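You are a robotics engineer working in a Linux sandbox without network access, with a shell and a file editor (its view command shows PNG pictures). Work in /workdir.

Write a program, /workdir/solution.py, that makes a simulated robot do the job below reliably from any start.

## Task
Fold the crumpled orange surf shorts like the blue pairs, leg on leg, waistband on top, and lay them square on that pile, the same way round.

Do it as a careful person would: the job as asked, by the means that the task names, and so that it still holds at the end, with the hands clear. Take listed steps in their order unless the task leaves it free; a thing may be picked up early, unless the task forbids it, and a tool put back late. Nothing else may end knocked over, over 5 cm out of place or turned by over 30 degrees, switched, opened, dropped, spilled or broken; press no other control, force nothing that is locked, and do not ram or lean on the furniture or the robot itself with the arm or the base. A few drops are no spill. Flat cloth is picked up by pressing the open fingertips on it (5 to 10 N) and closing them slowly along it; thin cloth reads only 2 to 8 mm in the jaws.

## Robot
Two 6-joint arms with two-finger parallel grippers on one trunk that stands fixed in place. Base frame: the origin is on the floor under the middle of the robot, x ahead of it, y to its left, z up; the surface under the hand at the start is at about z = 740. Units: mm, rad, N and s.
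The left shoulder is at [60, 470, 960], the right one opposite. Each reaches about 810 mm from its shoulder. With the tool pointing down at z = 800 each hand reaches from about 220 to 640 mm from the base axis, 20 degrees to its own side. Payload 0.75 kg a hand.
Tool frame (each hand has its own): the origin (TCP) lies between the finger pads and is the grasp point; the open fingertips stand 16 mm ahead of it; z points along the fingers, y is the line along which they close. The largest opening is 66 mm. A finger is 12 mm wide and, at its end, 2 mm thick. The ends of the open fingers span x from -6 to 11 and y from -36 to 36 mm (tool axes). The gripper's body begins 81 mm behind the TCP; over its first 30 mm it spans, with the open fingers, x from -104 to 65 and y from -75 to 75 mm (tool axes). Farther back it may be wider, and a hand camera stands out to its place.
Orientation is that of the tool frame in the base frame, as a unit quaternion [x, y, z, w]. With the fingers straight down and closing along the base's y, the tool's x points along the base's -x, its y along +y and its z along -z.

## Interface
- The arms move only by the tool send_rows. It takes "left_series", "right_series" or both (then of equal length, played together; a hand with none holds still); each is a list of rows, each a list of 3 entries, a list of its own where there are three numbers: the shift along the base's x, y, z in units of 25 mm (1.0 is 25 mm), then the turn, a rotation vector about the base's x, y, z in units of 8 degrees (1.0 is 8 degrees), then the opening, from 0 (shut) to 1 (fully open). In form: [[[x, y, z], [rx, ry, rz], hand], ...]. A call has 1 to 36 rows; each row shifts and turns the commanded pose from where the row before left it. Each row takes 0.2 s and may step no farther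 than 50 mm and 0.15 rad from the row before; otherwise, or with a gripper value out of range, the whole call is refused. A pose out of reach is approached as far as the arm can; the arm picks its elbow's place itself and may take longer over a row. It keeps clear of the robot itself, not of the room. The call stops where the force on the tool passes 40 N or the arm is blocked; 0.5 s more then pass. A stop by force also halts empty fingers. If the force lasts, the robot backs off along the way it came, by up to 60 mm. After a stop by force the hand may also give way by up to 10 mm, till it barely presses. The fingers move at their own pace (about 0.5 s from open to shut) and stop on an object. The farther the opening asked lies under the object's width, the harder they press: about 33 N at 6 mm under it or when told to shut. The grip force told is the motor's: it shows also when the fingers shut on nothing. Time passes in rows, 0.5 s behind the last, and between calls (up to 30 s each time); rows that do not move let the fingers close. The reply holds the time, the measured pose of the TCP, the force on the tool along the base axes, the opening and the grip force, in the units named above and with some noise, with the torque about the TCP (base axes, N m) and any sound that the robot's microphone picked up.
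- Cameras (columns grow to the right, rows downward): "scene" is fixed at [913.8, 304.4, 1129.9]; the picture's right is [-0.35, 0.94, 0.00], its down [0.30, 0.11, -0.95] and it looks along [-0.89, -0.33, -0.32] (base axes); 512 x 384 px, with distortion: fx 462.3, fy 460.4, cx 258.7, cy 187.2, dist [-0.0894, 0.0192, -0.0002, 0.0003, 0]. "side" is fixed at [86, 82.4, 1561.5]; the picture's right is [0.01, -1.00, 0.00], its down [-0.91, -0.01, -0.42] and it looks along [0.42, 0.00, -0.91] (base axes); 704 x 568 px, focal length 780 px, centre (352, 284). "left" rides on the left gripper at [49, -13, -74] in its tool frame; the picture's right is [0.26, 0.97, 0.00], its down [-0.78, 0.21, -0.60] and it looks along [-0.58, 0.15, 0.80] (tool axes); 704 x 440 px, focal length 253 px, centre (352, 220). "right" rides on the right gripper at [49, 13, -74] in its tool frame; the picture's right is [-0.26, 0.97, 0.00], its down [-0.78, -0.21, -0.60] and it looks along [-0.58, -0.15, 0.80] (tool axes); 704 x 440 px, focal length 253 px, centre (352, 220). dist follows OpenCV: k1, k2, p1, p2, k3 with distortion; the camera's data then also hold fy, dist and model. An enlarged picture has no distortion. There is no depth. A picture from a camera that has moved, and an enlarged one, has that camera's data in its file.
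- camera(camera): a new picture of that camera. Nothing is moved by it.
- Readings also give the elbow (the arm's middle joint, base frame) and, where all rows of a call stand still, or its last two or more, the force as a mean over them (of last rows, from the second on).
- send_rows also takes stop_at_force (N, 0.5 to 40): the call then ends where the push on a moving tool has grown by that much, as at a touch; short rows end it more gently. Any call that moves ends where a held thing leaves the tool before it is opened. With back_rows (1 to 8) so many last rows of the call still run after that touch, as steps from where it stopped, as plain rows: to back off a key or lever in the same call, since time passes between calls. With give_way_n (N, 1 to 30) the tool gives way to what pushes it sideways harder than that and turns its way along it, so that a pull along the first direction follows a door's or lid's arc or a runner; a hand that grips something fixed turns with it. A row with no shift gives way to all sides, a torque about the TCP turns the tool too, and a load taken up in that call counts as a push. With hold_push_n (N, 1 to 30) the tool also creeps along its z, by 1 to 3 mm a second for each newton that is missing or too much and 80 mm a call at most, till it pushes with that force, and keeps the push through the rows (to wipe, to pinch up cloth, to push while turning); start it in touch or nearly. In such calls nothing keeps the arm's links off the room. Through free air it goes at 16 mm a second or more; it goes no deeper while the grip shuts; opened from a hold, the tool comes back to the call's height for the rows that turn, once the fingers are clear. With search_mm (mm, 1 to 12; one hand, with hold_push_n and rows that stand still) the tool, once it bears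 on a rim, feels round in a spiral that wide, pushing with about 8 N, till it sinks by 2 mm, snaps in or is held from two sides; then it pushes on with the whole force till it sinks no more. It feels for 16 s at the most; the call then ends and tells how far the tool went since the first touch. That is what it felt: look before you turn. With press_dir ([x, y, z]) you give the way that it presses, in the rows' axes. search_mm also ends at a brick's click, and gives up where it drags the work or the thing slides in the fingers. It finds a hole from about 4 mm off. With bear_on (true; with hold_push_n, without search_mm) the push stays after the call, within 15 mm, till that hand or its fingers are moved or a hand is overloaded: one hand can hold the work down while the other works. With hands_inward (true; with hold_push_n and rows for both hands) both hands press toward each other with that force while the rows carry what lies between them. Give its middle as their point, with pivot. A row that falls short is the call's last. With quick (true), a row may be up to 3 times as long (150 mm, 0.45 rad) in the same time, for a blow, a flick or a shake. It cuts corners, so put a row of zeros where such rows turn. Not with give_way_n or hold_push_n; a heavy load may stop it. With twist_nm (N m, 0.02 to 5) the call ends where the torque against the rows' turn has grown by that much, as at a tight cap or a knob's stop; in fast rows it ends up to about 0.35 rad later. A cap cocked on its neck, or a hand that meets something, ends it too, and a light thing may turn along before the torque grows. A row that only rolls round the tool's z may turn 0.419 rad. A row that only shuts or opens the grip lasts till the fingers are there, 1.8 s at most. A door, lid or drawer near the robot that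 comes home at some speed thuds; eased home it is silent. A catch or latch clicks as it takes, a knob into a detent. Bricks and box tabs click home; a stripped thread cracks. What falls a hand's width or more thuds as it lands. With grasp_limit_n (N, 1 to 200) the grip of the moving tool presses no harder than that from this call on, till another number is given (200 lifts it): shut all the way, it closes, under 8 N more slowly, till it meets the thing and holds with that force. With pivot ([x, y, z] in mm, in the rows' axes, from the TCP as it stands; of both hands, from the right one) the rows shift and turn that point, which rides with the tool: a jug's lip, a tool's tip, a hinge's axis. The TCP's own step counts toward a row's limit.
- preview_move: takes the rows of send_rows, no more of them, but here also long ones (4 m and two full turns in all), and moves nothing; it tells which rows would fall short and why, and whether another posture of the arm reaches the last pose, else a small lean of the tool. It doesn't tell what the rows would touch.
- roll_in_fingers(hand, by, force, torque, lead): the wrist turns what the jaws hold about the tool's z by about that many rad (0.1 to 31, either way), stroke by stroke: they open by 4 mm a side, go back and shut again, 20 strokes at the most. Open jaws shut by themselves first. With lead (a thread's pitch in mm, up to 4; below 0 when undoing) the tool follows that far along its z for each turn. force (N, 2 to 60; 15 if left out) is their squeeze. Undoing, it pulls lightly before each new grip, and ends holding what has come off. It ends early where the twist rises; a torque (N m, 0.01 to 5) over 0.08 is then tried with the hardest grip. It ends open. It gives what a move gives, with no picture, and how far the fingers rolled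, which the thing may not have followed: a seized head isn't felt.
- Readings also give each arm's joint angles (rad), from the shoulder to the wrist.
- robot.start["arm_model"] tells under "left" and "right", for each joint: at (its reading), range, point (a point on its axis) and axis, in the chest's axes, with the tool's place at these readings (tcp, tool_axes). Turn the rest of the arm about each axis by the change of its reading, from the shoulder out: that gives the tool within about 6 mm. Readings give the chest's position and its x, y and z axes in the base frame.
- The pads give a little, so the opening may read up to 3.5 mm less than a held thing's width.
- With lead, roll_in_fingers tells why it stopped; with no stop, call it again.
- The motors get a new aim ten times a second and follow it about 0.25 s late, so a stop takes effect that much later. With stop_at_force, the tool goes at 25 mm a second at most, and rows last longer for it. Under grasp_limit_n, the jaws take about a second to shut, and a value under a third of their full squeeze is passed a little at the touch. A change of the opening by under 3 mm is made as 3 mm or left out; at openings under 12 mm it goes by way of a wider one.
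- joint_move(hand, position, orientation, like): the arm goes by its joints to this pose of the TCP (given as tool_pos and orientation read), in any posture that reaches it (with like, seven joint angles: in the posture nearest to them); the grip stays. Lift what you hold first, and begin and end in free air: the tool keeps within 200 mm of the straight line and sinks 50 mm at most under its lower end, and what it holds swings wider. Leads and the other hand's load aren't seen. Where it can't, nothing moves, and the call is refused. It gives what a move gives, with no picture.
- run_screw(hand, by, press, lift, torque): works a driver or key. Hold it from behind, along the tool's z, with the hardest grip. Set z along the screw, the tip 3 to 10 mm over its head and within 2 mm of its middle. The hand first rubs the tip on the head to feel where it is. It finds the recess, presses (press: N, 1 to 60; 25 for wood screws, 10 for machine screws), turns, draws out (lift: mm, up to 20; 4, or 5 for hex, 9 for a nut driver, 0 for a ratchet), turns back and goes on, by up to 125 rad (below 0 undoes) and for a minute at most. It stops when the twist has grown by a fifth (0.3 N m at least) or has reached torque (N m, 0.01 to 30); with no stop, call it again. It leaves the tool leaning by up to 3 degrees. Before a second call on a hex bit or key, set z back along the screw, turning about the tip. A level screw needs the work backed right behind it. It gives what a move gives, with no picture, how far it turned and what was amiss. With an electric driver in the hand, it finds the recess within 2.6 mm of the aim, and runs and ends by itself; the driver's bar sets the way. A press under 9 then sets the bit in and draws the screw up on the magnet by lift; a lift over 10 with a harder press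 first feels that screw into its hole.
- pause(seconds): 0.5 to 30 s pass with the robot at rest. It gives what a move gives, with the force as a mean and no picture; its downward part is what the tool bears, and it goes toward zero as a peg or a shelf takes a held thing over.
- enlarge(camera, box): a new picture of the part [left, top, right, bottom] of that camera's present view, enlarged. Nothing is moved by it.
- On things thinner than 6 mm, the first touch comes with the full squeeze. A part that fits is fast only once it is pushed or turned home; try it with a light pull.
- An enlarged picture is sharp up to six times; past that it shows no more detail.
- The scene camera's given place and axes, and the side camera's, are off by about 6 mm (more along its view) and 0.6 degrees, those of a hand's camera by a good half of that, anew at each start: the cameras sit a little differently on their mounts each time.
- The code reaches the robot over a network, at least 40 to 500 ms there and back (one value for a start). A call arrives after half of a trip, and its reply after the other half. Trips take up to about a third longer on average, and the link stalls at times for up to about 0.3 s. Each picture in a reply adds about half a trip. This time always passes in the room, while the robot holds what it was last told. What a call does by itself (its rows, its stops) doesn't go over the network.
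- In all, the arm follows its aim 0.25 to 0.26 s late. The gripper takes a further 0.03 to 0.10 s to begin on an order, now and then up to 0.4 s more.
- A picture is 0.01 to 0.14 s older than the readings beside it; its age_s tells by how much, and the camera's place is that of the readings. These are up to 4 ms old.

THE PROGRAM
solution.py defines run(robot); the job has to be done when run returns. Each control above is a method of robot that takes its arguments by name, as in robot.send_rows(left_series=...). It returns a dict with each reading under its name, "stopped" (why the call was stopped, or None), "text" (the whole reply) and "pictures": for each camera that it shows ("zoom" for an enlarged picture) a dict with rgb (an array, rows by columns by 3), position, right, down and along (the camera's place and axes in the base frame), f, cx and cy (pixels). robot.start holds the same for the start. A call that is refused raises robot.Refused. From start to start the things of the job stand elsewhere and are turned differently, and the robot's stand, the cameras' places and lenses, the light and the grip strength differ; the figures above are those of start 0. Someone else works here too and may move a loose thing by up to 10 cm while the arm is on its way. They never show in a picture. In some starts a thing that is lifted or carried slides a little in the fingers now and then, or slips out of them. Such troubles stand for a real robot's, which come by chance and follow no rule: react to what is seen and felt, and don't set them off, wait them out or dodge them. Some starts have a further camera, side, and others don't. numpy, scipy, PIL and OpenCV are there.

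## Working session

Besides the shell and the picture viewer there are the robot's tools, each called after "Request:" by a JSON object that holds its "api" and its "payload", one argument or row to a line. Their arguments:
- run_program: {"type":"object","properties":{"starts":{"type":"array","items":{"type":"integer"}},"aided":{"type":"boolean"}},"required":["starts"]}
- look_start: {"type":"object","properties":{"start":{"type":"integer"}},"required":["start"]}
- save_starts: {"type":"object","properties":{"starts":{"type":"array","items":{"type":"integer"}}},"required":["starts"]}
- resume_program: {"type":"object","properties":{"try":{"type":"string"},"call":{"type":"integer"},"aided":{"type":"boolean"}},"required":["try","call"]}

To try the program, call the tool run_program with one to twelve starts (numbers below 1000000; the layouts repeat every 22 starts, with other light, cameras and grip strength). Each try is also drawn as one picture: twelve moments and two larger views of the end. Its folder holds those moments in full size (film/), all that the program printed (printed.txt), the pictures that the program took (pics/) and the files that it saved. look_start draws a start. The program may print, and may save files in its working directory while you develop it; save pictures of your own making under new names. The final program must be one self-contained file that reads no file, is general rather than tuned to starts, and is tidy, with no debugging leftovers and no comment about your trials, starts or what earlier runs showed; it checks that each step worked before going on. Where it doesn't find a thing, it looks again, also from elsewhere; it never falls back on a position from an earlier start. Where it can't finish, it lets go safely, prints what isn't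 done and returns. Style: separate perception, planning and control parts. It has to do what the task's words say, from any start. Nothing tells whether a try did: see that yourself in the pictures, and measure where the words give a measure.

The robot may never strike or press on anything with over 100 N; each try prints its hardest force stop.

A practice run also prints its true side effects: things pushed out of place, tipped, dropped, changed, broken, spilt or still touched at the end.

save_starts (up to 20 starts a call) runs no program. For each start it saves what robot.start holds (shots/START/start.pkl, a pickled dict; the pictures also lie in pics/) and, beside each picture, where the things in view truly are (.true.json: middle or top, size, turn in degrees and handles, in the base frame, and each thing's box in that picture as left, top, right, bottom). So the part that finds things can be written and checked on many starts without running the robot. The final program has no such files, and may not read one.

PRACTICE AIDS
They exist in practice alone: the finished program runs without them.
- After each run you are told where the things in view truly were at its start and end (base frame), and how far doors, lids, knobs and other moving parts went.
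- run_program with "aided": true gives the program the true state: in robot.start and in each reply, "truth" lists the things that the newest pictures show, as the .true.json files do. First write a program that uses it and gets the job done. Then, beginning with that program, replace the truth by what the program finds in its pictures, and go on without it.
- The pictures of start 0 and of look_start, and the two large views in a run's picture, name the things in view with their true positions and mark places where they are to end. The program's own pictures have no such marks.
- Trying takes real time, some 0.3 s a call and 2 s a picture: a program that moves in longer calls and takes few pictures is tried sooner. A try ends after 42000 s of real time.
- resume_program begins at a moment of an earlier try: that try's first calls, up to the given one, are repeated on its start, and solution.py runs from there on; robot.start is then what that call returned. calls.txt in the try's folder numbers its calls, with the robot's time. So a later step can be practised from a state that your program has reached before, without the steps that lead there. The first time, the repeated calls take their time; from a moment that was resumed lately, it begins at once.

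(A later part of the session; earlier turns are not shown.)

Request:
{"api": "run_program", "payload": {
  "starts": [13,14,15,18,6,7,19,4,9,0,21,11],
  "aided": true
}}

```text
start 13: the program ran to its end; ended at 206 s after 153 calls; force stops 0; side effects: none; picture: runs/034_start13/film.png
truly, at the start (base frame, mm): orange surf shorts middle [498.0, 135.0, 767.0], its own corners (two of the hem, then the upper outer ends) [[531.0, 88.0, 741.0], [556.0, 210.0, 741.0], [545.0, 153.0, 753.0], [584.0, 112.0, 741.0]], the middle of its top edge [557.0, 265.0, 774.0], 24% lying open; folded blue shorts middle [486.0, -360.0, 764.0], turned -89.0 degrees; folded blue shorts middle [478.0, -363.0, 748.0], turned -91.0 degrees
truly, at the end (base frame, mm): orange surf shorts middle [460.0, -319.0, 780.0], its own corners (two of the hem, then the upper outer ends) [[501.0, -505.0, 789.0], [523.0, -489.0, 786.0], [617.0, -288.0, 778.0], [600.0, -328.0, 803.0]], the middle of its top edge [553.0, -153.0, 770.0], 31% lying open
variant 0; cams 2/271 2/272 4/306 pile err 8 9 , 2 -1 cam 2; drag -21 -164; | d 19 (-4 1 -2) 4.9 shut 61.2 [4.9, 4.6]; up 62.7 [4.9, 4.6]; held 69.4 [4.9, 4.2]; 
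 half turn -4 N 349 152 W 6 202 area 111 out 273 283 284 282 | err N -13 16 W 24 9 O 405 222 , 421 227 dW 7 top 808 open 0.43; left N -6 3 gap 351; wipe on 375 85 F -2 -1 8 
 half turn -3 N 347 147 W 8 203 area 120 out 261 289 314 311 | err N -15 14 W 21 10 O 454 242 , 469 238 dW 7 top 809 open 0.46; left N -6 3 gap 345; uH 301 CH 335 -102 , 627 -168 lean 7 -4; F -7 -1 15 shut 95.6 [7.2, 6.1]; up 97.5 [3.4, 3.4]; PILE MOVED 78 -7 -13; 
 half turn 3 N 333 112 W 10 210 area 114 out 252 260 290 286 | err N -14 17 W 31 15 O 437 222 , 461 207 dW 26 top 807 open 0.44; left N -6 6 gap 313; wipe on 360 85 F -3 -2 9 
 half turn 2 N 336 111 W 9 211 area 122 out 257 275 304 308 | err N -13 16 W 34 15 O 466 234 , 466 209 dW 25 top 799 open 0.47; left N -5 5 gap 312; uH 307 CH 332 -135 , 631 -183 lean 4 -2; F 0 1 16 shut 126.7 [5.3, 8.0]; up 128.6 [3.4, 3.4]; PILE MOVED 101 -5 -10; 
 half turn 6 N 322 84 W 6 211 area 114 out 254 256 290 293 | err N -9 17 W 37 19 O 438 239 , 451 208 dW 30 top 802 open 0.45; left N -5 7 gap 286; wipe on 360 85 F 1 0 6 
 half turn 7 N 326 81 W 4 210 area 119 out 252 261 285 295 | err N -6 19 W 40 20 O 458 239 , 455 197 dW 30 top 796 open 0.48; left N -4 8 gap 284; uH 301 CH 333 -160 , 634 -187 lean 4 -2; F 3 3 18 shut 160.4 [5.3, 8.7]; up 162.3 [4.2, 8.7]; hang 164.9 [4.2, 8.4]; [ 62 -147, 31 -168, -156 -235, -116 -202, -282 -140 ] down 171.2 [3.4, 7.2]; 
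 h 208 136 pred 218 -199 N 182 -192 / 149 -213 7.2 b -0.20 t 10 m -15; h 140 218 pred 239 -102 N 202 -116 / 181 -138 7.2 b -0.20 t 10 m -31; h 80 252 pred 229 -48 N 203 -69 / 184 -93 7.2 hip -18 305 b -0.10 t 10 m -48;
seen -6 273 -46 317 | O0 176 276, O1 197 253, W2 271 51, W3 264 93, N 199 -78 top 811 t 185.3; 
  draw B 211 -3 by 20 0: seen -5 275 -50 317 | O0 176 276, O1 197 253, W2 273 49, W3 268 86, N 199 -84 top 810 t 192.4; 
  draw O 150 250 by 0 20: seen -5 273 -48 318 | O0 176 277, O1 197 259, W2 273 50, W3 268 87, N 199 -83 top 810 t 199.0; 
  draw F 45 140 by -20 0: seen -8 274 -47 318 | O0 176 277, O1 197 259, W2 273 50, W3 260 92, N 198 -79 top 811 t 205.2;

start 14: the program ran to its end; ended at 138 s after 105 calls; force stops 1, the hardest at 47 N; side effects: none; picture: runs/034_start14/film.png
truly, at the start (base frame, mm): orange surf shorts middle [448.0, 134.0, 767.0], its own corners (two of the hem, then the upper outer ends) [[486.0, 90.0, 741.0], [499.0, 214.0, 741.0], [494.0, 156.0, 753.0], [536.0, 120.0, 741.0]], the middle of its top edge [495.0, 269.0, 773.0], 24% lying open; shallow washing basket middle [770.0, 550.0, 775.0], turned -90.0 degrees
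truly, at the end (base frame, mm): orange surf shorts middle [420.0, -369.0, 782.0], its own corners (two of the hem, then the upper outer ends) [[451.0, -524.0, 778.0], [472.0, -520.0, 785.0], [588.0, -405.0, 773.0], [592.0, -395.0, 806.0]], the middle of its top edge [565.0, -223.0, 766.0], 31% lying open
variant 1; cams 3/277 2/275 2/289 pile err 9 7 , 10 -4 cam 2; drag 13 -119; | d 19 (1 1 1) 4.8 shut 58.4 [4.8, 5.3]; up 59.9 [4.8, 5.3]; held 66.9 [4.5, 5.0]; 
 half turn -8 N 286 228 W -5 189 area 111 out 267 274 275 266 | err N -23 4 W -1 10 O 422 229 , 438 245 dW 9 top 788 open 0.47; left N -7 0 gap 475; wipe 360 76 F -1 -2 8 PILE MOVED 65 1 -6; 
 half turn -9 N 290 222 W -3 191 area 116 out 264 272 291 301 | err N -25 3 W -3 11 O 456 249 , 445 249 dW 11 top 795 open 0.48; left N -7 2 gap 471; uH 292 CH 256 -26 , 523 -108 lean 0 -0; F 0 0 16 shut 93.3 [8.1, 8.1]; up 95.2 [3.9, 7.6]; hang 97.9 [3.9, 7.3]; [ 36 -140, 17 -157, -103 -249, -101 -229, -261 -178 ] down 104.3 [3.6, 7.3]; 
 h 204 131 pred 213 -204 N 236 -204 / 222 -207 7.3 b -0.05 t 0 m 0; h 140 179 pred 271 -130 N 300 -140 / 277 -146 7.3 b 0.17 t -2 m 4; h 80 194 pred 300 -58 N 325 -69 / 300 -85 7.0 hip -1 230 b 0.00 t 0 m -1;
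seen -10 315 -29 289 | O0 151 268, O1 177 256, W2 290 149, W3 285 143, N 266 -31 top 815 t 118.0; 
  draw B 255 57 by 20 0: seen -9 324 -25 289 | O0 151 268, O1 177 256, W2 290 150, W3 296 139, N 270 -32 top 813 t 125.0; 
  draw O 150 250 by 0 20: seen -9 322 -26 289 | O0 151 267, O1 172 263, W2 290 150, W3 294 140, N 270 -32 top 814 t 131.6; !103 t=135.9 stopped in row 7 (right  the force on the tool passed its limit at 47 N (the readings are from after; 
  draw F 45 140 by -20 0: seen -8 327 -26 289 | O0 151 267, O1 172 263, W2 290 150, W3 294 140, N 270 -32 top 814 t 137.6;

start 15: the program ran to its end; ended at 119 s after 97 calls; force stops 0; side effects: none; picture: runs/034_start15/film.png
truly, at the start (base frame, mm): orange surf shorts middle [465.0, 72.0, 767.0], its own corners (two of the hem, then the upper outer ends) [[511.0, 37.0, 741.0], [497.0, 160.0, 741.0], [504.0, 103.0, 753.0], [554.0, 77.0, 741.0]], the middle of its top edge [481.0, 213.0, 773.0], 24% lying open; folded blue shorts middle [436.0, -410.0, 764.0], turned -89.0 degrees; folded blue shorts middle [428.0, -413.0, 748.0], turned -91.0 degrees
truly, at the end (base frame, mm): orange surf shorts middle [398.0, -388.0, 783.0], its own corners (two of the hem, then the upper outer ends) [[441.0, -550.0, 777.0], [477.0, -543.0, 779.0], [563.0, -386.0, 783.0], [548.0, -371.0, 815.0]], the middle of its top edge [492.0, -219.0, 778.0], 29% lying open
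variant 2; cams 2/281 2/264 4/252 pile err 6 4 , 7 -2 cam 2; | d 19 (2 3 5) 7.0 shut 40.2 [3.2, 6.2]; up 41.6 [3.2, 4.8]; held 48.7 [3.2, 4.4]; 
 half turn -3 N 297 74 W -9 184 area 116 out 275 285 312 299 | err N -3 5 W 11 10 O 419 240 , 430 226 dW 25 top 814 open 0.45; left N -9 10 gap 334; wipe on 360 85 F -2 -1 9 
 half turn -3 N 292 109 W -1 189 area 123 out 263 273 303 306 | err N -3 6 W 15 5 O 451 248 , 478 240 dW 14 top 807 open 0.48; left N -9 10 gap 369; uH 295 CH 280 -133 , 546 -199 lean 0 -0; F 0 -1 16 shut 76.9 [6.4, 8.0]; up 78.7 [4.8, 7.0]; hang 81.0 [4.4, 7.0]; [ 63 -122, 55 -157, -77 -240, -96 -218, -243 -171 ] down 87.0 [4.0, 6.8]; 
 h 190 115 pred 199 -220 N 151 -183 / 177 -191 6.8 b -0.20 t 10 m -32; h 142 196 pred 205 -133 N 168 -117 / 192 -120 6.8 b -0.20 t 10 m -44; h 82 244 pred 206 -67 N 186 -62 / 195 -57 6.8 hip -2 286 b -0.12 t 10 m -44;
seen -23 283 -34 309 | O0 142 299, O1 180 288, W2 267 138, W3 258 127, N 202 -30 top 821 t 100.3; 
  draw B 210 51 by 20 0: seen -22 290 -31 310 | O0 142 299, O1 180 288, W2 268 138, W3 264 125, N 204 -30 top 820 t 106.5; 
  draw O 150 250 by 0 20: seen -21 286 -31 310 | O0 142 299, O1 178 292, W2 267 138, W3 260 126, N 204 -30 top 820 t 112.8; 
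  draw F 45 140 by -20 0: seen -31 277 -35 309 | O0 142 299, O1 178 292, W2 266 137, W3 252 121, N 198 -31 top 820 t 118.7;

start 18: the program ran to its end; ended at 153 s after 108 calls; force stops 0; side effects: none; picture: runs/034_start18/film.png
truly, at the start (base frame, mm): orange surf shorts middle [476.0, 23.0, 767.0], its own corners (two of the hem, then the upper outer ends) [[518.0, -17.0, 741.0], [519.0, 108.0, 741.0], [519.0, 50.0, 753.0], [565.0, 17.0, 741.0]], the middle of its top edge [509.0, 162.0, 773.0], 24% lying open; folded blue shorts middle [436.0, -410.0, 764.0], turned -89.0 degrees; folded blue shorts middle [428.0, -413.0, 748.0], turned -91.0 degrees
truly, at the end (base frame, mm): orange surf shorts middle [391.0, -382.0, 783.0], its own corners (two of the hem, then the upper outer ends) [[458.0, -532.0, 785.0], [514.0, -501.0, 783.0], [522.0, -398.0, 774.0], [545.0, -387.0, 803.0]], the middle of its top edge [493.0, -216.0, 765.0], 30% lying open
variant 3; cams 3/250 5/260 4/304 pile err -10 12 , 3 11 cam 5; | d 19 (-5 -0 -3) 4.7 shut 65.3 [4.7, 4.3]; up 66.9 [4.7, 4.3]; held 73.9 [4.7, 3.9]; 
 half turn 1 N 282 95 W 19 195 area 104 out 232 257 244 241 | err N -21 10 W 3 15 O 441 195 , 482 197 dW 9 top 806 open 0.45; left N 0 -2 gap 336; wipe on 378 85 F -2 -0 10 
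 half turn 1 N 285 86 W 15 195 area 115 out 243 257 275 277 | err N -17 10 W 6 14 O 485 218 , 495 200 dW 10 top 809 open 0.47; left N 1 -2 gap 327; uH 313 CH 268 -167 , 558 -221 lean 0 -0; PILE MOVED 79 -1 -5; F -5 3 17 shut 102.8 [6.2, 7.8]; up 104.8 [3.1, 6.6]; hang 107.8 [3.1, 6.6]; [ 36 -156, 17 -206, -71 -236, -71 -217, -243 -184 ] down 114.4 [3.1, 5.1]; 
 h 210 136 pred 219 -199 N 206 -195 / 191 -204 5.1 b -0.20 t 4 m -6; h 139 216 pred 255 -98 N 212 -102 / 197 -113 5.1 b -0.20 t 10 m -21; h 82 252 pred 240 -43 N 200 -47 / 187 -56 5.1 hip 10 290 b -0.08 t 10 m -40;
seen -34 279 -32 308 | O0 162 276, O1 217 244, W2 225 140, W3 247 133, N 191 -38 top 823 t 130.2; 
  draw S 192 49 by 0 20: seen -35 278 -30 307 | O0 162 276, O1 217 244, W2 224 142, W3 246 134, N 192 -38 top 822 t 137.8; 
  draw L 130 35 by 0 -20: seen -33 276 -31 305 | O0 162 276, O1 217 244, W2 225 140, W3 249 129, N 196 -42 top 822 t 145.0; 
  draw O 150 250 by 0 20: seen -34 277 -28 305 | O0 162 276, O1 218 244, W2 226 142, W3 249 131, N 197 -40 top 821 t 152.2;

start 6: the program ran to its end; ended at 152 s after 112 calls; force stops 0; side effects: none; picture: runs/034_start6/film.png
truly, at the start (base frame, mm): orange surf shorts middle [447.0, 39.0, 767.0], its own corners (two of the hem, then the upper outer ends) [[496.0, 9.0, 741.0], [471.0, 130.0, 741.0], [483.0, 74.0, 753.0], [535.0, 52.0, 741.0]], the middle of its top edge [450.0, 181.0, 773.0], 24% lying open
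truly, at the end (base frame, mm): orange surf shorts middle [388.0, -382.0, 781.0], its own corners (two of the hem, then the upper outer ends) [[481.0, -495.0, 778.0], [508.0, -467.0, 790.0], [548.0, -388.0, 775.0], [544.0, -395.0, 809.0]], the middle of its top edge [491.0, -222.0, 788.0], 29% lying open
variant 4; cams 4/248 5/256 5/311 pile err -12 10 , 1 10 cam 5; | d 19 (-1 1 3) 4.5 shut 65.1 [4.5, 3.8]; up 66.7 [4.5, 3.8]; held 73.8 [4.2, 3.8]; 
 half turn 4 N 269 247 W 31 180 area 95 out 208 226 220 223 | err N -27 11 W -12 19 O 483 188 , 499 168 dW 8 top 785 open 0.48; left N -2 -3 gap 488; wipe 360 85 F -6 -5 12 
 half turn 4 N 271 242 W 28 181 area 97 out 209 216 224 232 | err N -23 10 W -12 19 O 494 187 , 497 169 dW 9 top 785 open 0.48; left N -2 -2 gap 484; uH 319 CH 263 -12 , 517 -63 lean 0 -0; F -3 0 16 shut 103.5 [10.8, 8.0]; up 105.5 [10.5, 6.6]; hang 108.3 [10.1, 6.6]; [ 28 -169, 9 -203, -82 -227, -77 -209, -235 -163 ] down 114.8 [8.0, 6.6]; 
 h 193 119 pred 202 -216 N 224 -199 / 207 -206 6.6 b -0.15 t 0 m -2; h 140 186 pred 259 -127 N 237 -121 / 215 -131 6.6 b -0.20 t 4 m -4; h 81 244 pred 259 -40 N 214 -45 / 195 -57 6.6 hip 14 281 b -0.15 t 10 m -30;
seen -59 284 -38 302 | O0 183 244, O1 210 214, W2 251 137, W3 248 137, N 192 -32 top 818 t 130.1; 
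  draw S 199 53 by 0 20: seen -59 282 -37 302 | O0 183 244, O1 210 214, W2 251 137, W3 248 138, N 193 -33 top 818 t 137.2; 
  draw L 130 35 by 0 -20: seen -60 281 -38 301 | O0 183 244, O1 210 214, W2 251 137, W3 248 135, N 194 -38 top 816 t 144.2; 
  draw O 150 250 by 0 20: seen -59 284 -36 302 | O0 183 244, O1 210 217, W2 251 138, W3 247 145, N 197 -29 top 816 t 151.4;

start 7: the program ran to its end; ended at 169 s after 128 calls; force stops 0; side effects: none; picture: runs/034_start7/film.png
truly, at the start (base frame, mm): orange surf shorts middle [488.0, 18.0, 767.0], its own corners (two of the hem, then the upper outer ends) [[536.0, -14.0, 741.0], [515.0, 108.0, 741.0], [525.0, 51.0, 753.0], [576.0, 28.0, 741.0]], the middle of its top edge [496.0, 160.0, 773.0], 24% lying open; folded blue shorts middle [436.0, -410.0, 764.0], turned -89.0 degrees; folded blue shorts middle [428.0, -413.0, 748.0], turned -91.0 degrees
truly, at the end (base frame, mm): orange surf shorts middle [416.0, -382.0, 782.0], its own corners (two of the hem, then the upper outer ends) [[419.0, -571.0, 766.0], [448.0, -561.0, 785.0], [587.0, -397.0, 778.0], [576.0, -377.0, 805.0]], the middle of its top edge [540.0, -221.0, 769.0], 31% lying open
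variant 5; cams 2/292 3/268 4/247 pile err 9 2 , 7 -5 cam 3; | d 19 (2 2 9) 3.4 shut 50.0 [3.4, 6.2]; up 51.5 [3.4, 5.9]; held 58.5 [3.1, 5.4]; 
 half turn -2 N 295 81 W -4 185 area 120 out 273 278 309 307 | err N -8 6 W 17 5 O 425 241 , 465 240 dW 27 top 819 open 0.46; left N -13 13 gap 345; wipe on 366 85 F -3 -0 10 
 half turn -1 N 293 119 W -2 188 area 123 out 263 276 302 318 | err N -8 6 W 17 4 O 458 259 , 467 247 dW 20 top 801 open 0.47; left N -12 13 gap 383; uH 295 CH 283 -121 , 553 -183 lean 0 -0; F -2 -5 18 shut 91.0 [8.7, 4.6]; up 92.9 [8.0, 4.5]; 
 half turn -0 N 284 86 W 6 193 area 109 out 261 277 310 320 | err N -7 8 W 23 1 O 388 271 , 402 259 dW 18 top 801 open 0.43; left N -12 13 gap 351; wipe on 377 85 F -1 -0 6 
 half turn 2 N 284 85 W 9 192 area 120 out 262 280 315 327 | err N -6 10 W 24 2 O 441 276 , 444 259 dW 18 top 802 open 0.47; left N -12 13 gap 350; uH 301 CH 287 -154 , 572 -205 lean 0 -0; F -0 -0 18 shut 122.2 [8.5, 9.5]; up 124.1 [7.6, 6.7]; hang 126.9 [7.5, 6.7]; [ 74 -112, 64 -137, -99 -253, -123 -233, -262 -173 ] down 133.3 [3.4, 6.7]; 
 h 206 132 pred 215 -203 N 225 -145 / 169 -182 6.7 b -0.15 t 0 m -1; h 142 198 pred 269 -112 N 226 -99 / 223 -125 6.7 b -0.20 t 6 m -11; h 82 245 pred 254 -42 N 236 -64 / 241 -60 6.7 hip -4 289 b -0.15 t 6 m -14;
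seen -7 298 -26 317 | O0 119 318, O1 148 308, W2 290 147, W3 279 129, N 245 -28 top 814 t 147.7; 
  draw S 243 55 by 0 20: seen -8 298 -25 317 | O0 119 318, O1 148 308, W2 290 147, W3 278 131, N 246 -27 top 814 t 154.6; 
  draw L 130 35 by 0 -20: seen -5 299 -27 316 | O0 119 319, O1 148 309, W2 290 148, W3 280 128, N 247 -29 top 813 t 161.2; 
  draw O 150 250 by 0 20: seen -7 298 -26 317 | O0 119 319, O1 148 310, W2 290 148, W3 280 128, N 246 -29 top 813 t 168.2;

start 19: the program ran to its end; ended at 120 s after 103 calls; force stops 0; side effects: none; picture: runs/034_start19/film.png
truly, at the start (base frame, mm): orange surf shorts middle [452.0, 200.0, 767.0], its own corners (two of the hem, then the upper outer ends) [[504.0, 173.0, 741.0], [469.0, 293.0, 741.0], [486.0, 237.0, 753.0], [539.0, 219.0, 741.0]], the middle of its top edge [445.0, 342.0, 773.0], 24% lying open; folded blue shorts middle [436.0, -310.0, 764.0], turned -89.0 degrees; folded blue shorts middle [428.0, -313.0, 748.0], turned -91.0 degrees
truly, at the end (base frame, mm): orange surf shorts middle [410.0, -262.0, 781.0], its own corners (two of the hem, then the upper outer ends) [[473.0, -404.0, 773.0], [498.0, -401.0, 785.0], [571.0, -297.0, 778.0], [565.0, -282.0, 812.0]], the middle of its top edge [540.0, -113.0, 771.0], 30% lying open
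variant 6; cams 2/265 3/269 4/275 pile err 1 20 , 6 8 cam 3; drag 1 -118; | d 19 (2 1 4) 6.5 shut 49.1 [6.5, 6.3]; up 50.5 [6.3, 5.2]; held 57.3 [4.2, 4.6]; 
 half turn -2 N 283 212 W -0 189 area 111 out 263 272 283 282 | err N -11 17 W 6 24 O 425 227 , 443 233 dW 19 top 817 open 0.44; left N 3 -14 gap 332; wipe on 380 85 F -4 -3 15 
 half turn -2 N 285 206 W 3 192 area 119 out 261 280 309 314 | err N -12 15 W 6 22 O 471 250 , 479 237 dW 20 top 815 open 0.46; left N 3 -14 gap 327; uH 298 CH 279 -59 , 560 -101 lean 0 -0; F -3 -1 15 shut 80.1 [3.8, 7.6]; up 81.9 [3.6, 6.7]; hang 84.3 [3.6, 6.5]; [ 31 -161, 20 -185, -79 -243, -96 -227, -256 -181 ] down 90.2 [3.6, 6.3]; 
 h 202 129 pred 212 -205 N 240 -203 / 218 -207 6.3 b -0.15 t 0 m -2; h 140 193 pred 275 -113 N 272 -125 / 261 -126 6.5 b -0.10 t 2 m -3; h 80 227 pred 279 -43 N 268 -57 / 257 -61 6.5 hip 13 275 b -0.12 t 10 m -23;
seen -18 311 -38 286 | O0 174 253, O1 200 246, W2 275 148, W3 271 132, N 246 -38 top 817 t 102.0; 
  draw O 150 250 by 0 20: seen -16 313 -38 286 | O0 174 253, O1 199 251, W2 274 148, W3 271 133, N 246 -37 top 816 t 108.0; 
  draw F 45 140 by -20 0: seen -19 311 -39 286 | O0 174 253, O1 199 251, W2 274 148, W3 268 131, N 245 -37 top 819 t 113.6; 
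  draw S 236 51 by 0 20: seen -19 309 -36 287 | O0 174 253, O1 199 251, W2 274 148, W3 268 133, N 246 -37 top 819 t 119.6;

start 4: the program ran to its end; ended at 145 s after 104 calls; force stops 1, the hardest at 46 N; side effects: none; picture: runs/034_start4/film.png
truly, at the start (base frame, mm): orange surf shorts middle [513.0, 61.0, 767.0], its own corners (two of the hem, then the upper outer ends) [[543.0, 11.0, 741.0], [577.0, 131.0, 741.0], [562.0, 75.0, 753.0], [597.0, 32.0, 741.0]], the middle of its top edge [582.0, 186.0, 773.0], 24% lying open; folded blue shorts middle [436.0, -410.0, 764.0], turned -89.0 degrees; folded blue shorts middle [428.0, -413.0, 748.0], turned -91.0 degrees
truly, at the end (base frame, mm): orange surf shorts middle [399.0, -390.0, 782.0], its own corners (two of the hem, then the upper outer ends) [[445.0, -528.0, 783.0], [477.0, -517.0, 785.0], [563.0, -403.0, 778.0], [561.0, -399.0, 812.0]], the middle of its top edge [522.0, -224.0, 792.0], 30% lying open
variant 7; cams 3/251 5/251 2/251 pile err -6 2 , -1 5 cam 5; drag -24 -74; | d 19 (0 1 -1) 4.2 shut 60.5 [4.2, 4.5]; up 62.0 [4.2, 4.0]; held 69.4 [4.0, 3.8]; 
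 half turn 4 N 263 204 W -1 156 area 95 out 223 233 248 227 | err N -9 -7 W -24 10 O 433 202 , 464 191 dW 20 top 785 open 0.47; left N -5 3 gap 458; wipe 360 85 F -2 -3 16 
 half turn 3 N 268 197 W 15 172 area 97 out 223 236 252 244 | err N -13 -6 W -14 7 O 454 221 , 462 194 dW 5 top 785 open 0.46; left N -3 1 gap 449; uH 313 CH 260 -54 , 535 -102 lean 0 -0; F 1 2 16 shut 98.4 [8.8, 8.0]; up 100.3 [7.0, 7.2]; hang 103.1 [7.0, 7.0]; [ 57 -123, 44 -152, -53 -235, -60 -225, -231 -191 ] down 109.4 [7.0, 7.2]; 
 h 198 124 pred 207 -211 N 201 -192 / 211 -195 7.2 b -0.20 t 6 m -12; h 141 205 pred 249 -113 N 217 -111 / 220 -118 7.2 b -0.20 t 10 m -18; h 81 249 pred 244 -44 N 226 -50 / 220 -52 7.2 hip 3 277 b -0.05 t 10 m -32;
seen -31 297 -36 313 | O0 147 277, O1 181 260, W2 266 154, W3 264 146, N 227 -28 top 820 t 124.3; 
  draw O 150 250 by 0 20: seen -29 299 -36 312 | O0 146 277, O1 178 266, W2 266 154, W3 263 149, N 227 -25 top 820 t 131.2; !98 t=135.3 stopped in row 7 (right  the force on the tool passed its limit at 46 N (the readings are from after; 
  draw F 45 140 by -20 0: seen -33 297 -33 314 | O0 146 277, O1 178 266, W2 266 154, W3 263 149, N 227 -25 top 820 t 137.1; 
  draw S 224 63 by 0 20: seen -32 295 -32 314 | O0 146 277, O1 178 266, W2 266 154, W3 264 150, N 228 -26 top 820 t 144.2;

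start 9: the program ran to its end; ended at 145 s after 104 calls; force stops 0; side effects: none; picture: runs/034_start9/film.png
truly, at the start (base frame, mm): orange surf shorts middle [478.0, 160.0, 767.0], its own corners (two of the hem, then the upper outer ends) [[530.0, 135.0, 741.0], [491.0, 253.0, 741.0], [510.0, 199.0, 753.0], [564.0, 183.0, 741.0]], the middle of its top edge [465.0, 302.0, 774.0], 24% lying open; folded blue shorts middle [436.0, -310.0, 764.0], turned -89.0 degrees; folded blue shorts middle [428.0, -313.0, 748.0], turned -91.0 degrees
truly, at the end (base frame, mm): orange surf shorts middle [390.0, -278.0, 780.0], its own corners (two of the hem, then the upper outer ends) [[459.0, -433.0, 779.0], [504.0, -405.0, 778.0], [552.0, -268.0, 779.0], [541.0, -268.0, 814.0]], the middle of its top edge [488.0, -111.0, 767.0], 31% lying open
variant 8; cams 3/268 4/273 3/267 pile err 1 20 , 6 5 cam 4; drag -1 -93; | d 19 (2 2 7) 3.6 shut 59.6 [3.6, 3.1]; up 61.2 [3.6, 2.9]; held 68.2 [3.4, 2.9]; 
 half turn -3 N 288 202 W -16 162 area 114 out 259 282 306 308 | err N -13 5 W -17 17 O 415 272 , 421 246 dW 23 top 804 open 0.47; left N 2 6 gap 343; wipe on 368 85 F -4 -3 16 
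 half turn -3 N 286 241 W -13 165 area 117 out 250 263 303 318 | err N -12 5 W -19 16 O 448 277 , 471 263 dW 19 top 810 open 0.48; left N 2 7 gap 382; uH 280 CH 287 -3 , 554 -53 lean 10 -9; F -0 3 14 shut 99.5 [4.4, 7.3]; up 101.4 [4.2, 6.9]; hang 104.2 [4.2, 6.7]; [ 42 -154, 20 -189, -120 -230, -122 -213, -271 -147 ] down 110.5 [4.0, 6.3]; 
 h 197 125 pred 207 -210 N 194 -213 / 188 -214 6.3 b -0.20 t 4 m -4; h 139 215 pred 245 -103 N 206 -123 / 201 -122 6.3 b -0.20 t 10 m -16; h 80 261 pred 232 -38 N 199 -64 / 195 -62 6.3 hip 11 294 b -0.12 t 10 m -32;
seen -44 285 -30 331 | O0 160 282, O1 205 254, W2 256 119, W3 252 118, N 196 -39 top 819 t 124.7; 
  draw O 150 250 by 0 20: seen -44 284 -31 330 | O0 160 282, O1 205 255, W2 256 119, W3 251 118, N 196 -39 top 819 t 131.6; 
  draw F 45 140 by -20 0: seen -46 278 -33 330 | O0 160 282, O1 205 255, W2 256 119, W3 244 117, N 194 -39 top 821 t 138.0; 
  draw S 200 40 by 0 20: seen -46 279 -32 330 | O0 160 282, O1 205 255, W2 256 119, W3 245 118, N 194 -40 top 820 t 144.8;

start 0: the program ran to its end; ended at 135 s after 107 calls; force stops 0; side effects: none; picture: runs/034_start0/film.png
truly, at the start (base frame, mm): orange surf shorts middle [443.0, 123.0, 767.0], its own corners (two of the hem, then the upper outer ends) [[492.0, 92.0, 741.0], [467.0, 214.0, 741.0], [479.0, 158.0, 753.0], [531.0, 136.0, 741.0]], the middle of its top edge [446.0, 265.0, 773.0], 24% lying open; folded blue shorts middle [436.0, -410.0, 764.0], turned -89.0 degrees; folded blue shorts middle [428.0, -413.0, 748.0], turned -91.0 degrees
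truly, at the end (base frame, mm): orange surf shorts middle [409.0, -381.0, 782.0], its own corners (two of the hem, then the upper outer ends) [[444.0, -549.0, 783.0], [481.0, -536.0, 784.0], [567.0, -413.0, 777.0], [561.0, -394.0, 812.0]], the middle of its top edge [536.0, -229.0, 769.0], 30% lying open
variant 9; cams 3/255 6/254 1/278 pile err -1 1 , -2 -0 cam 6; | d 19 (2 2 3) 4.2 shut 49.9 [4.2, 4.0]; up 51.4 [4.2, 3.8]; held 58.4 [4.0, 3.8]; 
 half turn -2 N 285 86 W -4 178 area 117 out 260 272 300 299 | err N -21 3 W -3 2 O 436 256 , 461 259 dW 21 top 809 open 0.46; left N 1 6 gap 345; wipe on 368 85 F -6 -2 22 
 half turn -2 N 287 79 W 3 184 area 118 out 254 272 306 313 | err N -22 2 W -0 -2 O 452 282 , 455 259 dW 17 top 799 open 0.47; left N 1 7 gap 338; uH 295 CH 278 -166 , 567 -227 lean 0 -0; PILE MOVED 78 -1 -6; F -1 3 16 shut 89.0 [8.3, 8.2]; up 91.0 [7.7, 6.9]; hang 93.7 [7.2, 6.9]; [ 46 -135, 40 -172, -86 -242, -91 -218, -247 -182 ] down 99.9 [3.0, 6.9]; 
 h 212 139 pred 221 -196 N 208 -196 / 208 -194 6.9 b -0.12 t 0 m -2; h 140 207 pred 258 -106 N 247 -116 / 243 -113 6.9 b -0.12 t 2 m -2; h 81 241 pred 263 -40 N 242 -54 / 233 -57 6.9 hip -5 279 b -0.10 t 4 m -10;
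seen -11 289 -25 307 | O0 148 292, O1 185 278, W2 266 158, W3 257 145, N 232 -23 top 818 t 114.0; 
  draw L 130 35 by 0 -20: seen -13 289 -30 308 | O0 148 292, O1 185 278, W2 266 157, W3 256 142, N 232 -27 top 816 t 120.6; 
  draw B 224 61 by 20 0: seen -10 302 -25 307 | O0 148 292, O1 185 278, W2 271 156, W3 266 135, N 240 -28 top 818 t 127.5; 
  draw S 232 58 by 0 20: seen -11 298 -25 308 | O0 148 292, O1 185 278, W2 271 156, W3 265 137, N 240 -28 top 818 t 134.4;

start 21: the program ran to its end; ended at 159 s after 134 calls; force stops 0; side effects: none; picture: runs/034_start21/film.png
truly, at the start (base frame, mm): orange surf shorts middle [482.0, 81.0, 767.0], its own corners (two of the hem, then the upper outer ends) [[515.0, 34.0, 741.0], [541.0, 155.0, 741.0], [529.0, 99.0, 753.0], [568.0, 58.0, 741.0]], the middle of its top edge [542.0, 210.0, 773.0], 24% lying open; folded blue shorts middle [436.0, -360.0, 764.0], turned -89.0 degrees; folded blue shorts middle [428.0, -363.0, 748.0], turned -91.0 degrees
truly, at the end (base frame, mm): orange surf shorts middle [413.0, -105.0, 755.0], its own corners (two of the hem, then the upper outer ends) [[635.0, -219.0, 742.0], [584.0, -260.0, 750.0], [380.0, 114.0, 748.0], [387.0, 92.0, 774.0]], the middle of its top edge [214.0, 44.0, 761.0], 43% lying open; folded blue shorts middle [428.0, -365.0, 748.0], turned -92.0 degrees; folded blue shorts middle [436.0, -364.0, 764.0], turned -89.0 degrees
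variant 10; cams 5/289 3/290 4/260 pile err 15 10 , 13 -6 cam 3; drag 0 -87; | d 19 (2 1 -0) 3.2 | d 28 (2 3 -0) 4.3 shut 59.1 [4.3, 4.3]; up 60.5 [4.3, 4.0]; held 67.6 [4.0, 3.6]; 
 half turn 1 N 284 146 W -11 187 area 121 out 263 277 319 305 | err N -4 4 W 12 25 O 432 263 , 468 245 dW 26 top 802 open 0.47; left N -5 -2 gap 337; wipe on 385 85 F -4 -2 12 
 half turn 3 N 280 179 W -1 192 area 123 out 253 263 297 306 | err N -1 4 W 10 18 O 473 262 , 488 233 dW 17 top 813 open 0.49; left N -5 -1 gap 371; uH 295 CH 287 -74 , 564 -103 lean 0 -0; F 3 2 14 shut 97.1 [8.3, 4.0]; up 99.5 [3.6, 4.0]; 
 half turn 6 N 260 142 W 4 198 area 113 out 263 293 293 311 | err N -1 5 W 17 13 O 412 277 , 441 245 dW 6 top 810 open 0.45; left N -5 -0 gap 336; wipe on 399 85 F -7 -4 14 
 half turn 8 N 260 143 W 10 200 area 116 out 258 272 299 297 | err N -1 6 W 20 14 O 441 271 , 451 231 dW 6 top 804 open 0.46; left N -5 0 gap 337; uH 304 CH 291 -106 , 594 -118 lean 3 -2; F -5 -5 17 shut 126.1 [6.5, 4.0]; up 127.9 [3.6, 4.0]; 
 half turn -3 N 260 254 W 106 195 area 109 out 245 286 345 367 | err N 20 160 W 35 13 O 463 365 , 493 330 dW 8 top 807 open 0.43; left N -11 -139 gap 309; wipe 360 69 F -2 -2 11 PILE MOVED 120 0 -4; 
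 half turn 17 N 246 115 W 42 201 area 109 out 230 239 270 273 | err N 2 29 W 36 17 O 454 239 , 465 196 dW 18 top 806 open 0.44; left N 3 -4 gap 306; uH 319 CH 303 -130 , 606 -120 lean 3 -2; F 0 1 18 shut 154.2 [7.9, 4.0]; up 156.0 [6.5, 4.0];

start 11: the program ran to its end; ended at 55 s after 54 calls; force stops 0; side effects: none; picture: runs/034_start11/film.png
truly, at the start (base frame, mm): orange surf shorts middle [469.0, 63.0, 767.0], its own corners (two of the hem, then the upper outer ends) [[505.0, 19.0, 741.0], [520.0, 143.0, 741.0], [514.0, 85.0, 753.0], [556.0, 48.0, 741.0]], the middle of its top edge [516.0, 198.0, 773.0], 24% lying open; folded blue shorts middle [436.0, -410.0, 764.0], turned -89.0 degrees; folded blue shorts middle [428.0, -413.0, 748.0], turned -91.0 degrees
truly, at the end (base frame, mm): orange surf shorts middle [449.0, -105.0, 756.0], its own corners (two of the hem, then the upper outer ends) [[543.0, -360.0, 779.0], [548.0, -170.0, 741.0], [446.0, -33.0, 750.0], [463.0, 99.0, 768.0]], the middle of its top edge [307.0, 88.0, 770.0], 49% lying open
variant 11; cams 2/260 2/260 4/273 pile err 0 7 , 2 2 cam 2; | d 19 (2 1 1) 3.8 shut 41.7 [3.8, 1.5]; up 43.1 [3.8, 1.5]; held 50.0 [3.4, 1.5]; 
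 half turn 9 N 298 92 W 18 185 area 125 out 296 283 263 258 | err N -9 4 W 30 71 O 485 169 , 299 204 dW 133 top 804 open 0.49; left N 0 -5 gap 335;
```

```bash
cd /workdir; ls; ls runs 2>/dev/null | tail -5; wc -l src/*.py exp/j13.py exp/dbg.py; cat hf.py pk.py
```

```text
dry.py
dry2.py
dry3.py
dry4.py
endv.py
exp
hb.py
hf.py
lastside.py
lg.py
lg2.py
mk.py
mk2.py
mkstate.py
mont.py
pics
pk.py
pm.py
rs.py
runs
seq.py
shots
solution.py
src
start0
sv.py
tmp
tools.py
tw.py
vw.py
vw2.py
034_start21
034_start4
034_start6
034_start7
034_start9
   53 src/a_base.py
  258 src/b_perception.py
  181 src/c_planning.py
  137 src/d_control.py
  279 exp/j13.py
   75 exp/dbg.py
  983 total
"""hf.py RUN cols starts: the right camera's half-fold views, rectified"""
import sys
from tools import *
ims=[];labs=[]
for s in sys.argv[3:]:
    s,*sel=s.split(':'); R=f'runs/{sys.argv[1]}_start{s}'
    F=[f for f in sorted(glob.glob(R+'/pics/*right.png')) if np.linalg.norm(np.array(json.load(open(f[:-4]+'.json'))['position'])-[124,-125,1290])<60 and int(f[-13:-10])>25]
    for f in ([F[int(i)] for i in sel[0].split(',')] if sel else F):
        ims.append(rect(load(f),752,(220,690),(-420,300),1.8)); labs.append(s+' '+f[-13:-10])
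mont(ims,'tmp/m1.png',int(sys.argv[2]),ims[0].shape[1],labs)
"""pk.py RUN cols starts: the views from over the pile after the lay, rectified"""
import sys
from tools import *
ims=[];labs=[]
for s in sys.argv[3:]:
    s,*sel=s.split(':'); R=f'runs/{sys.argv[1]}_start{s}'
    F=[f for f in sorted(glob.glob(R+'/pics/*right.png')) if json.load(open(f[:-4]+'.json'))['position'][2]>1150 and int(f[-13:-10])>25]
    for f in ([F[int(i)] for i in sel[0].split(',')] if sel else F):
        ims.append(rect(load(f),785,(210,650),(-640,-130),1.3)); labs.append(s+' '+f[-13:-10])
mont(ims,'tmp/a2.png',int(sys.argv[2]),ims[0].shape[1],labs)
```

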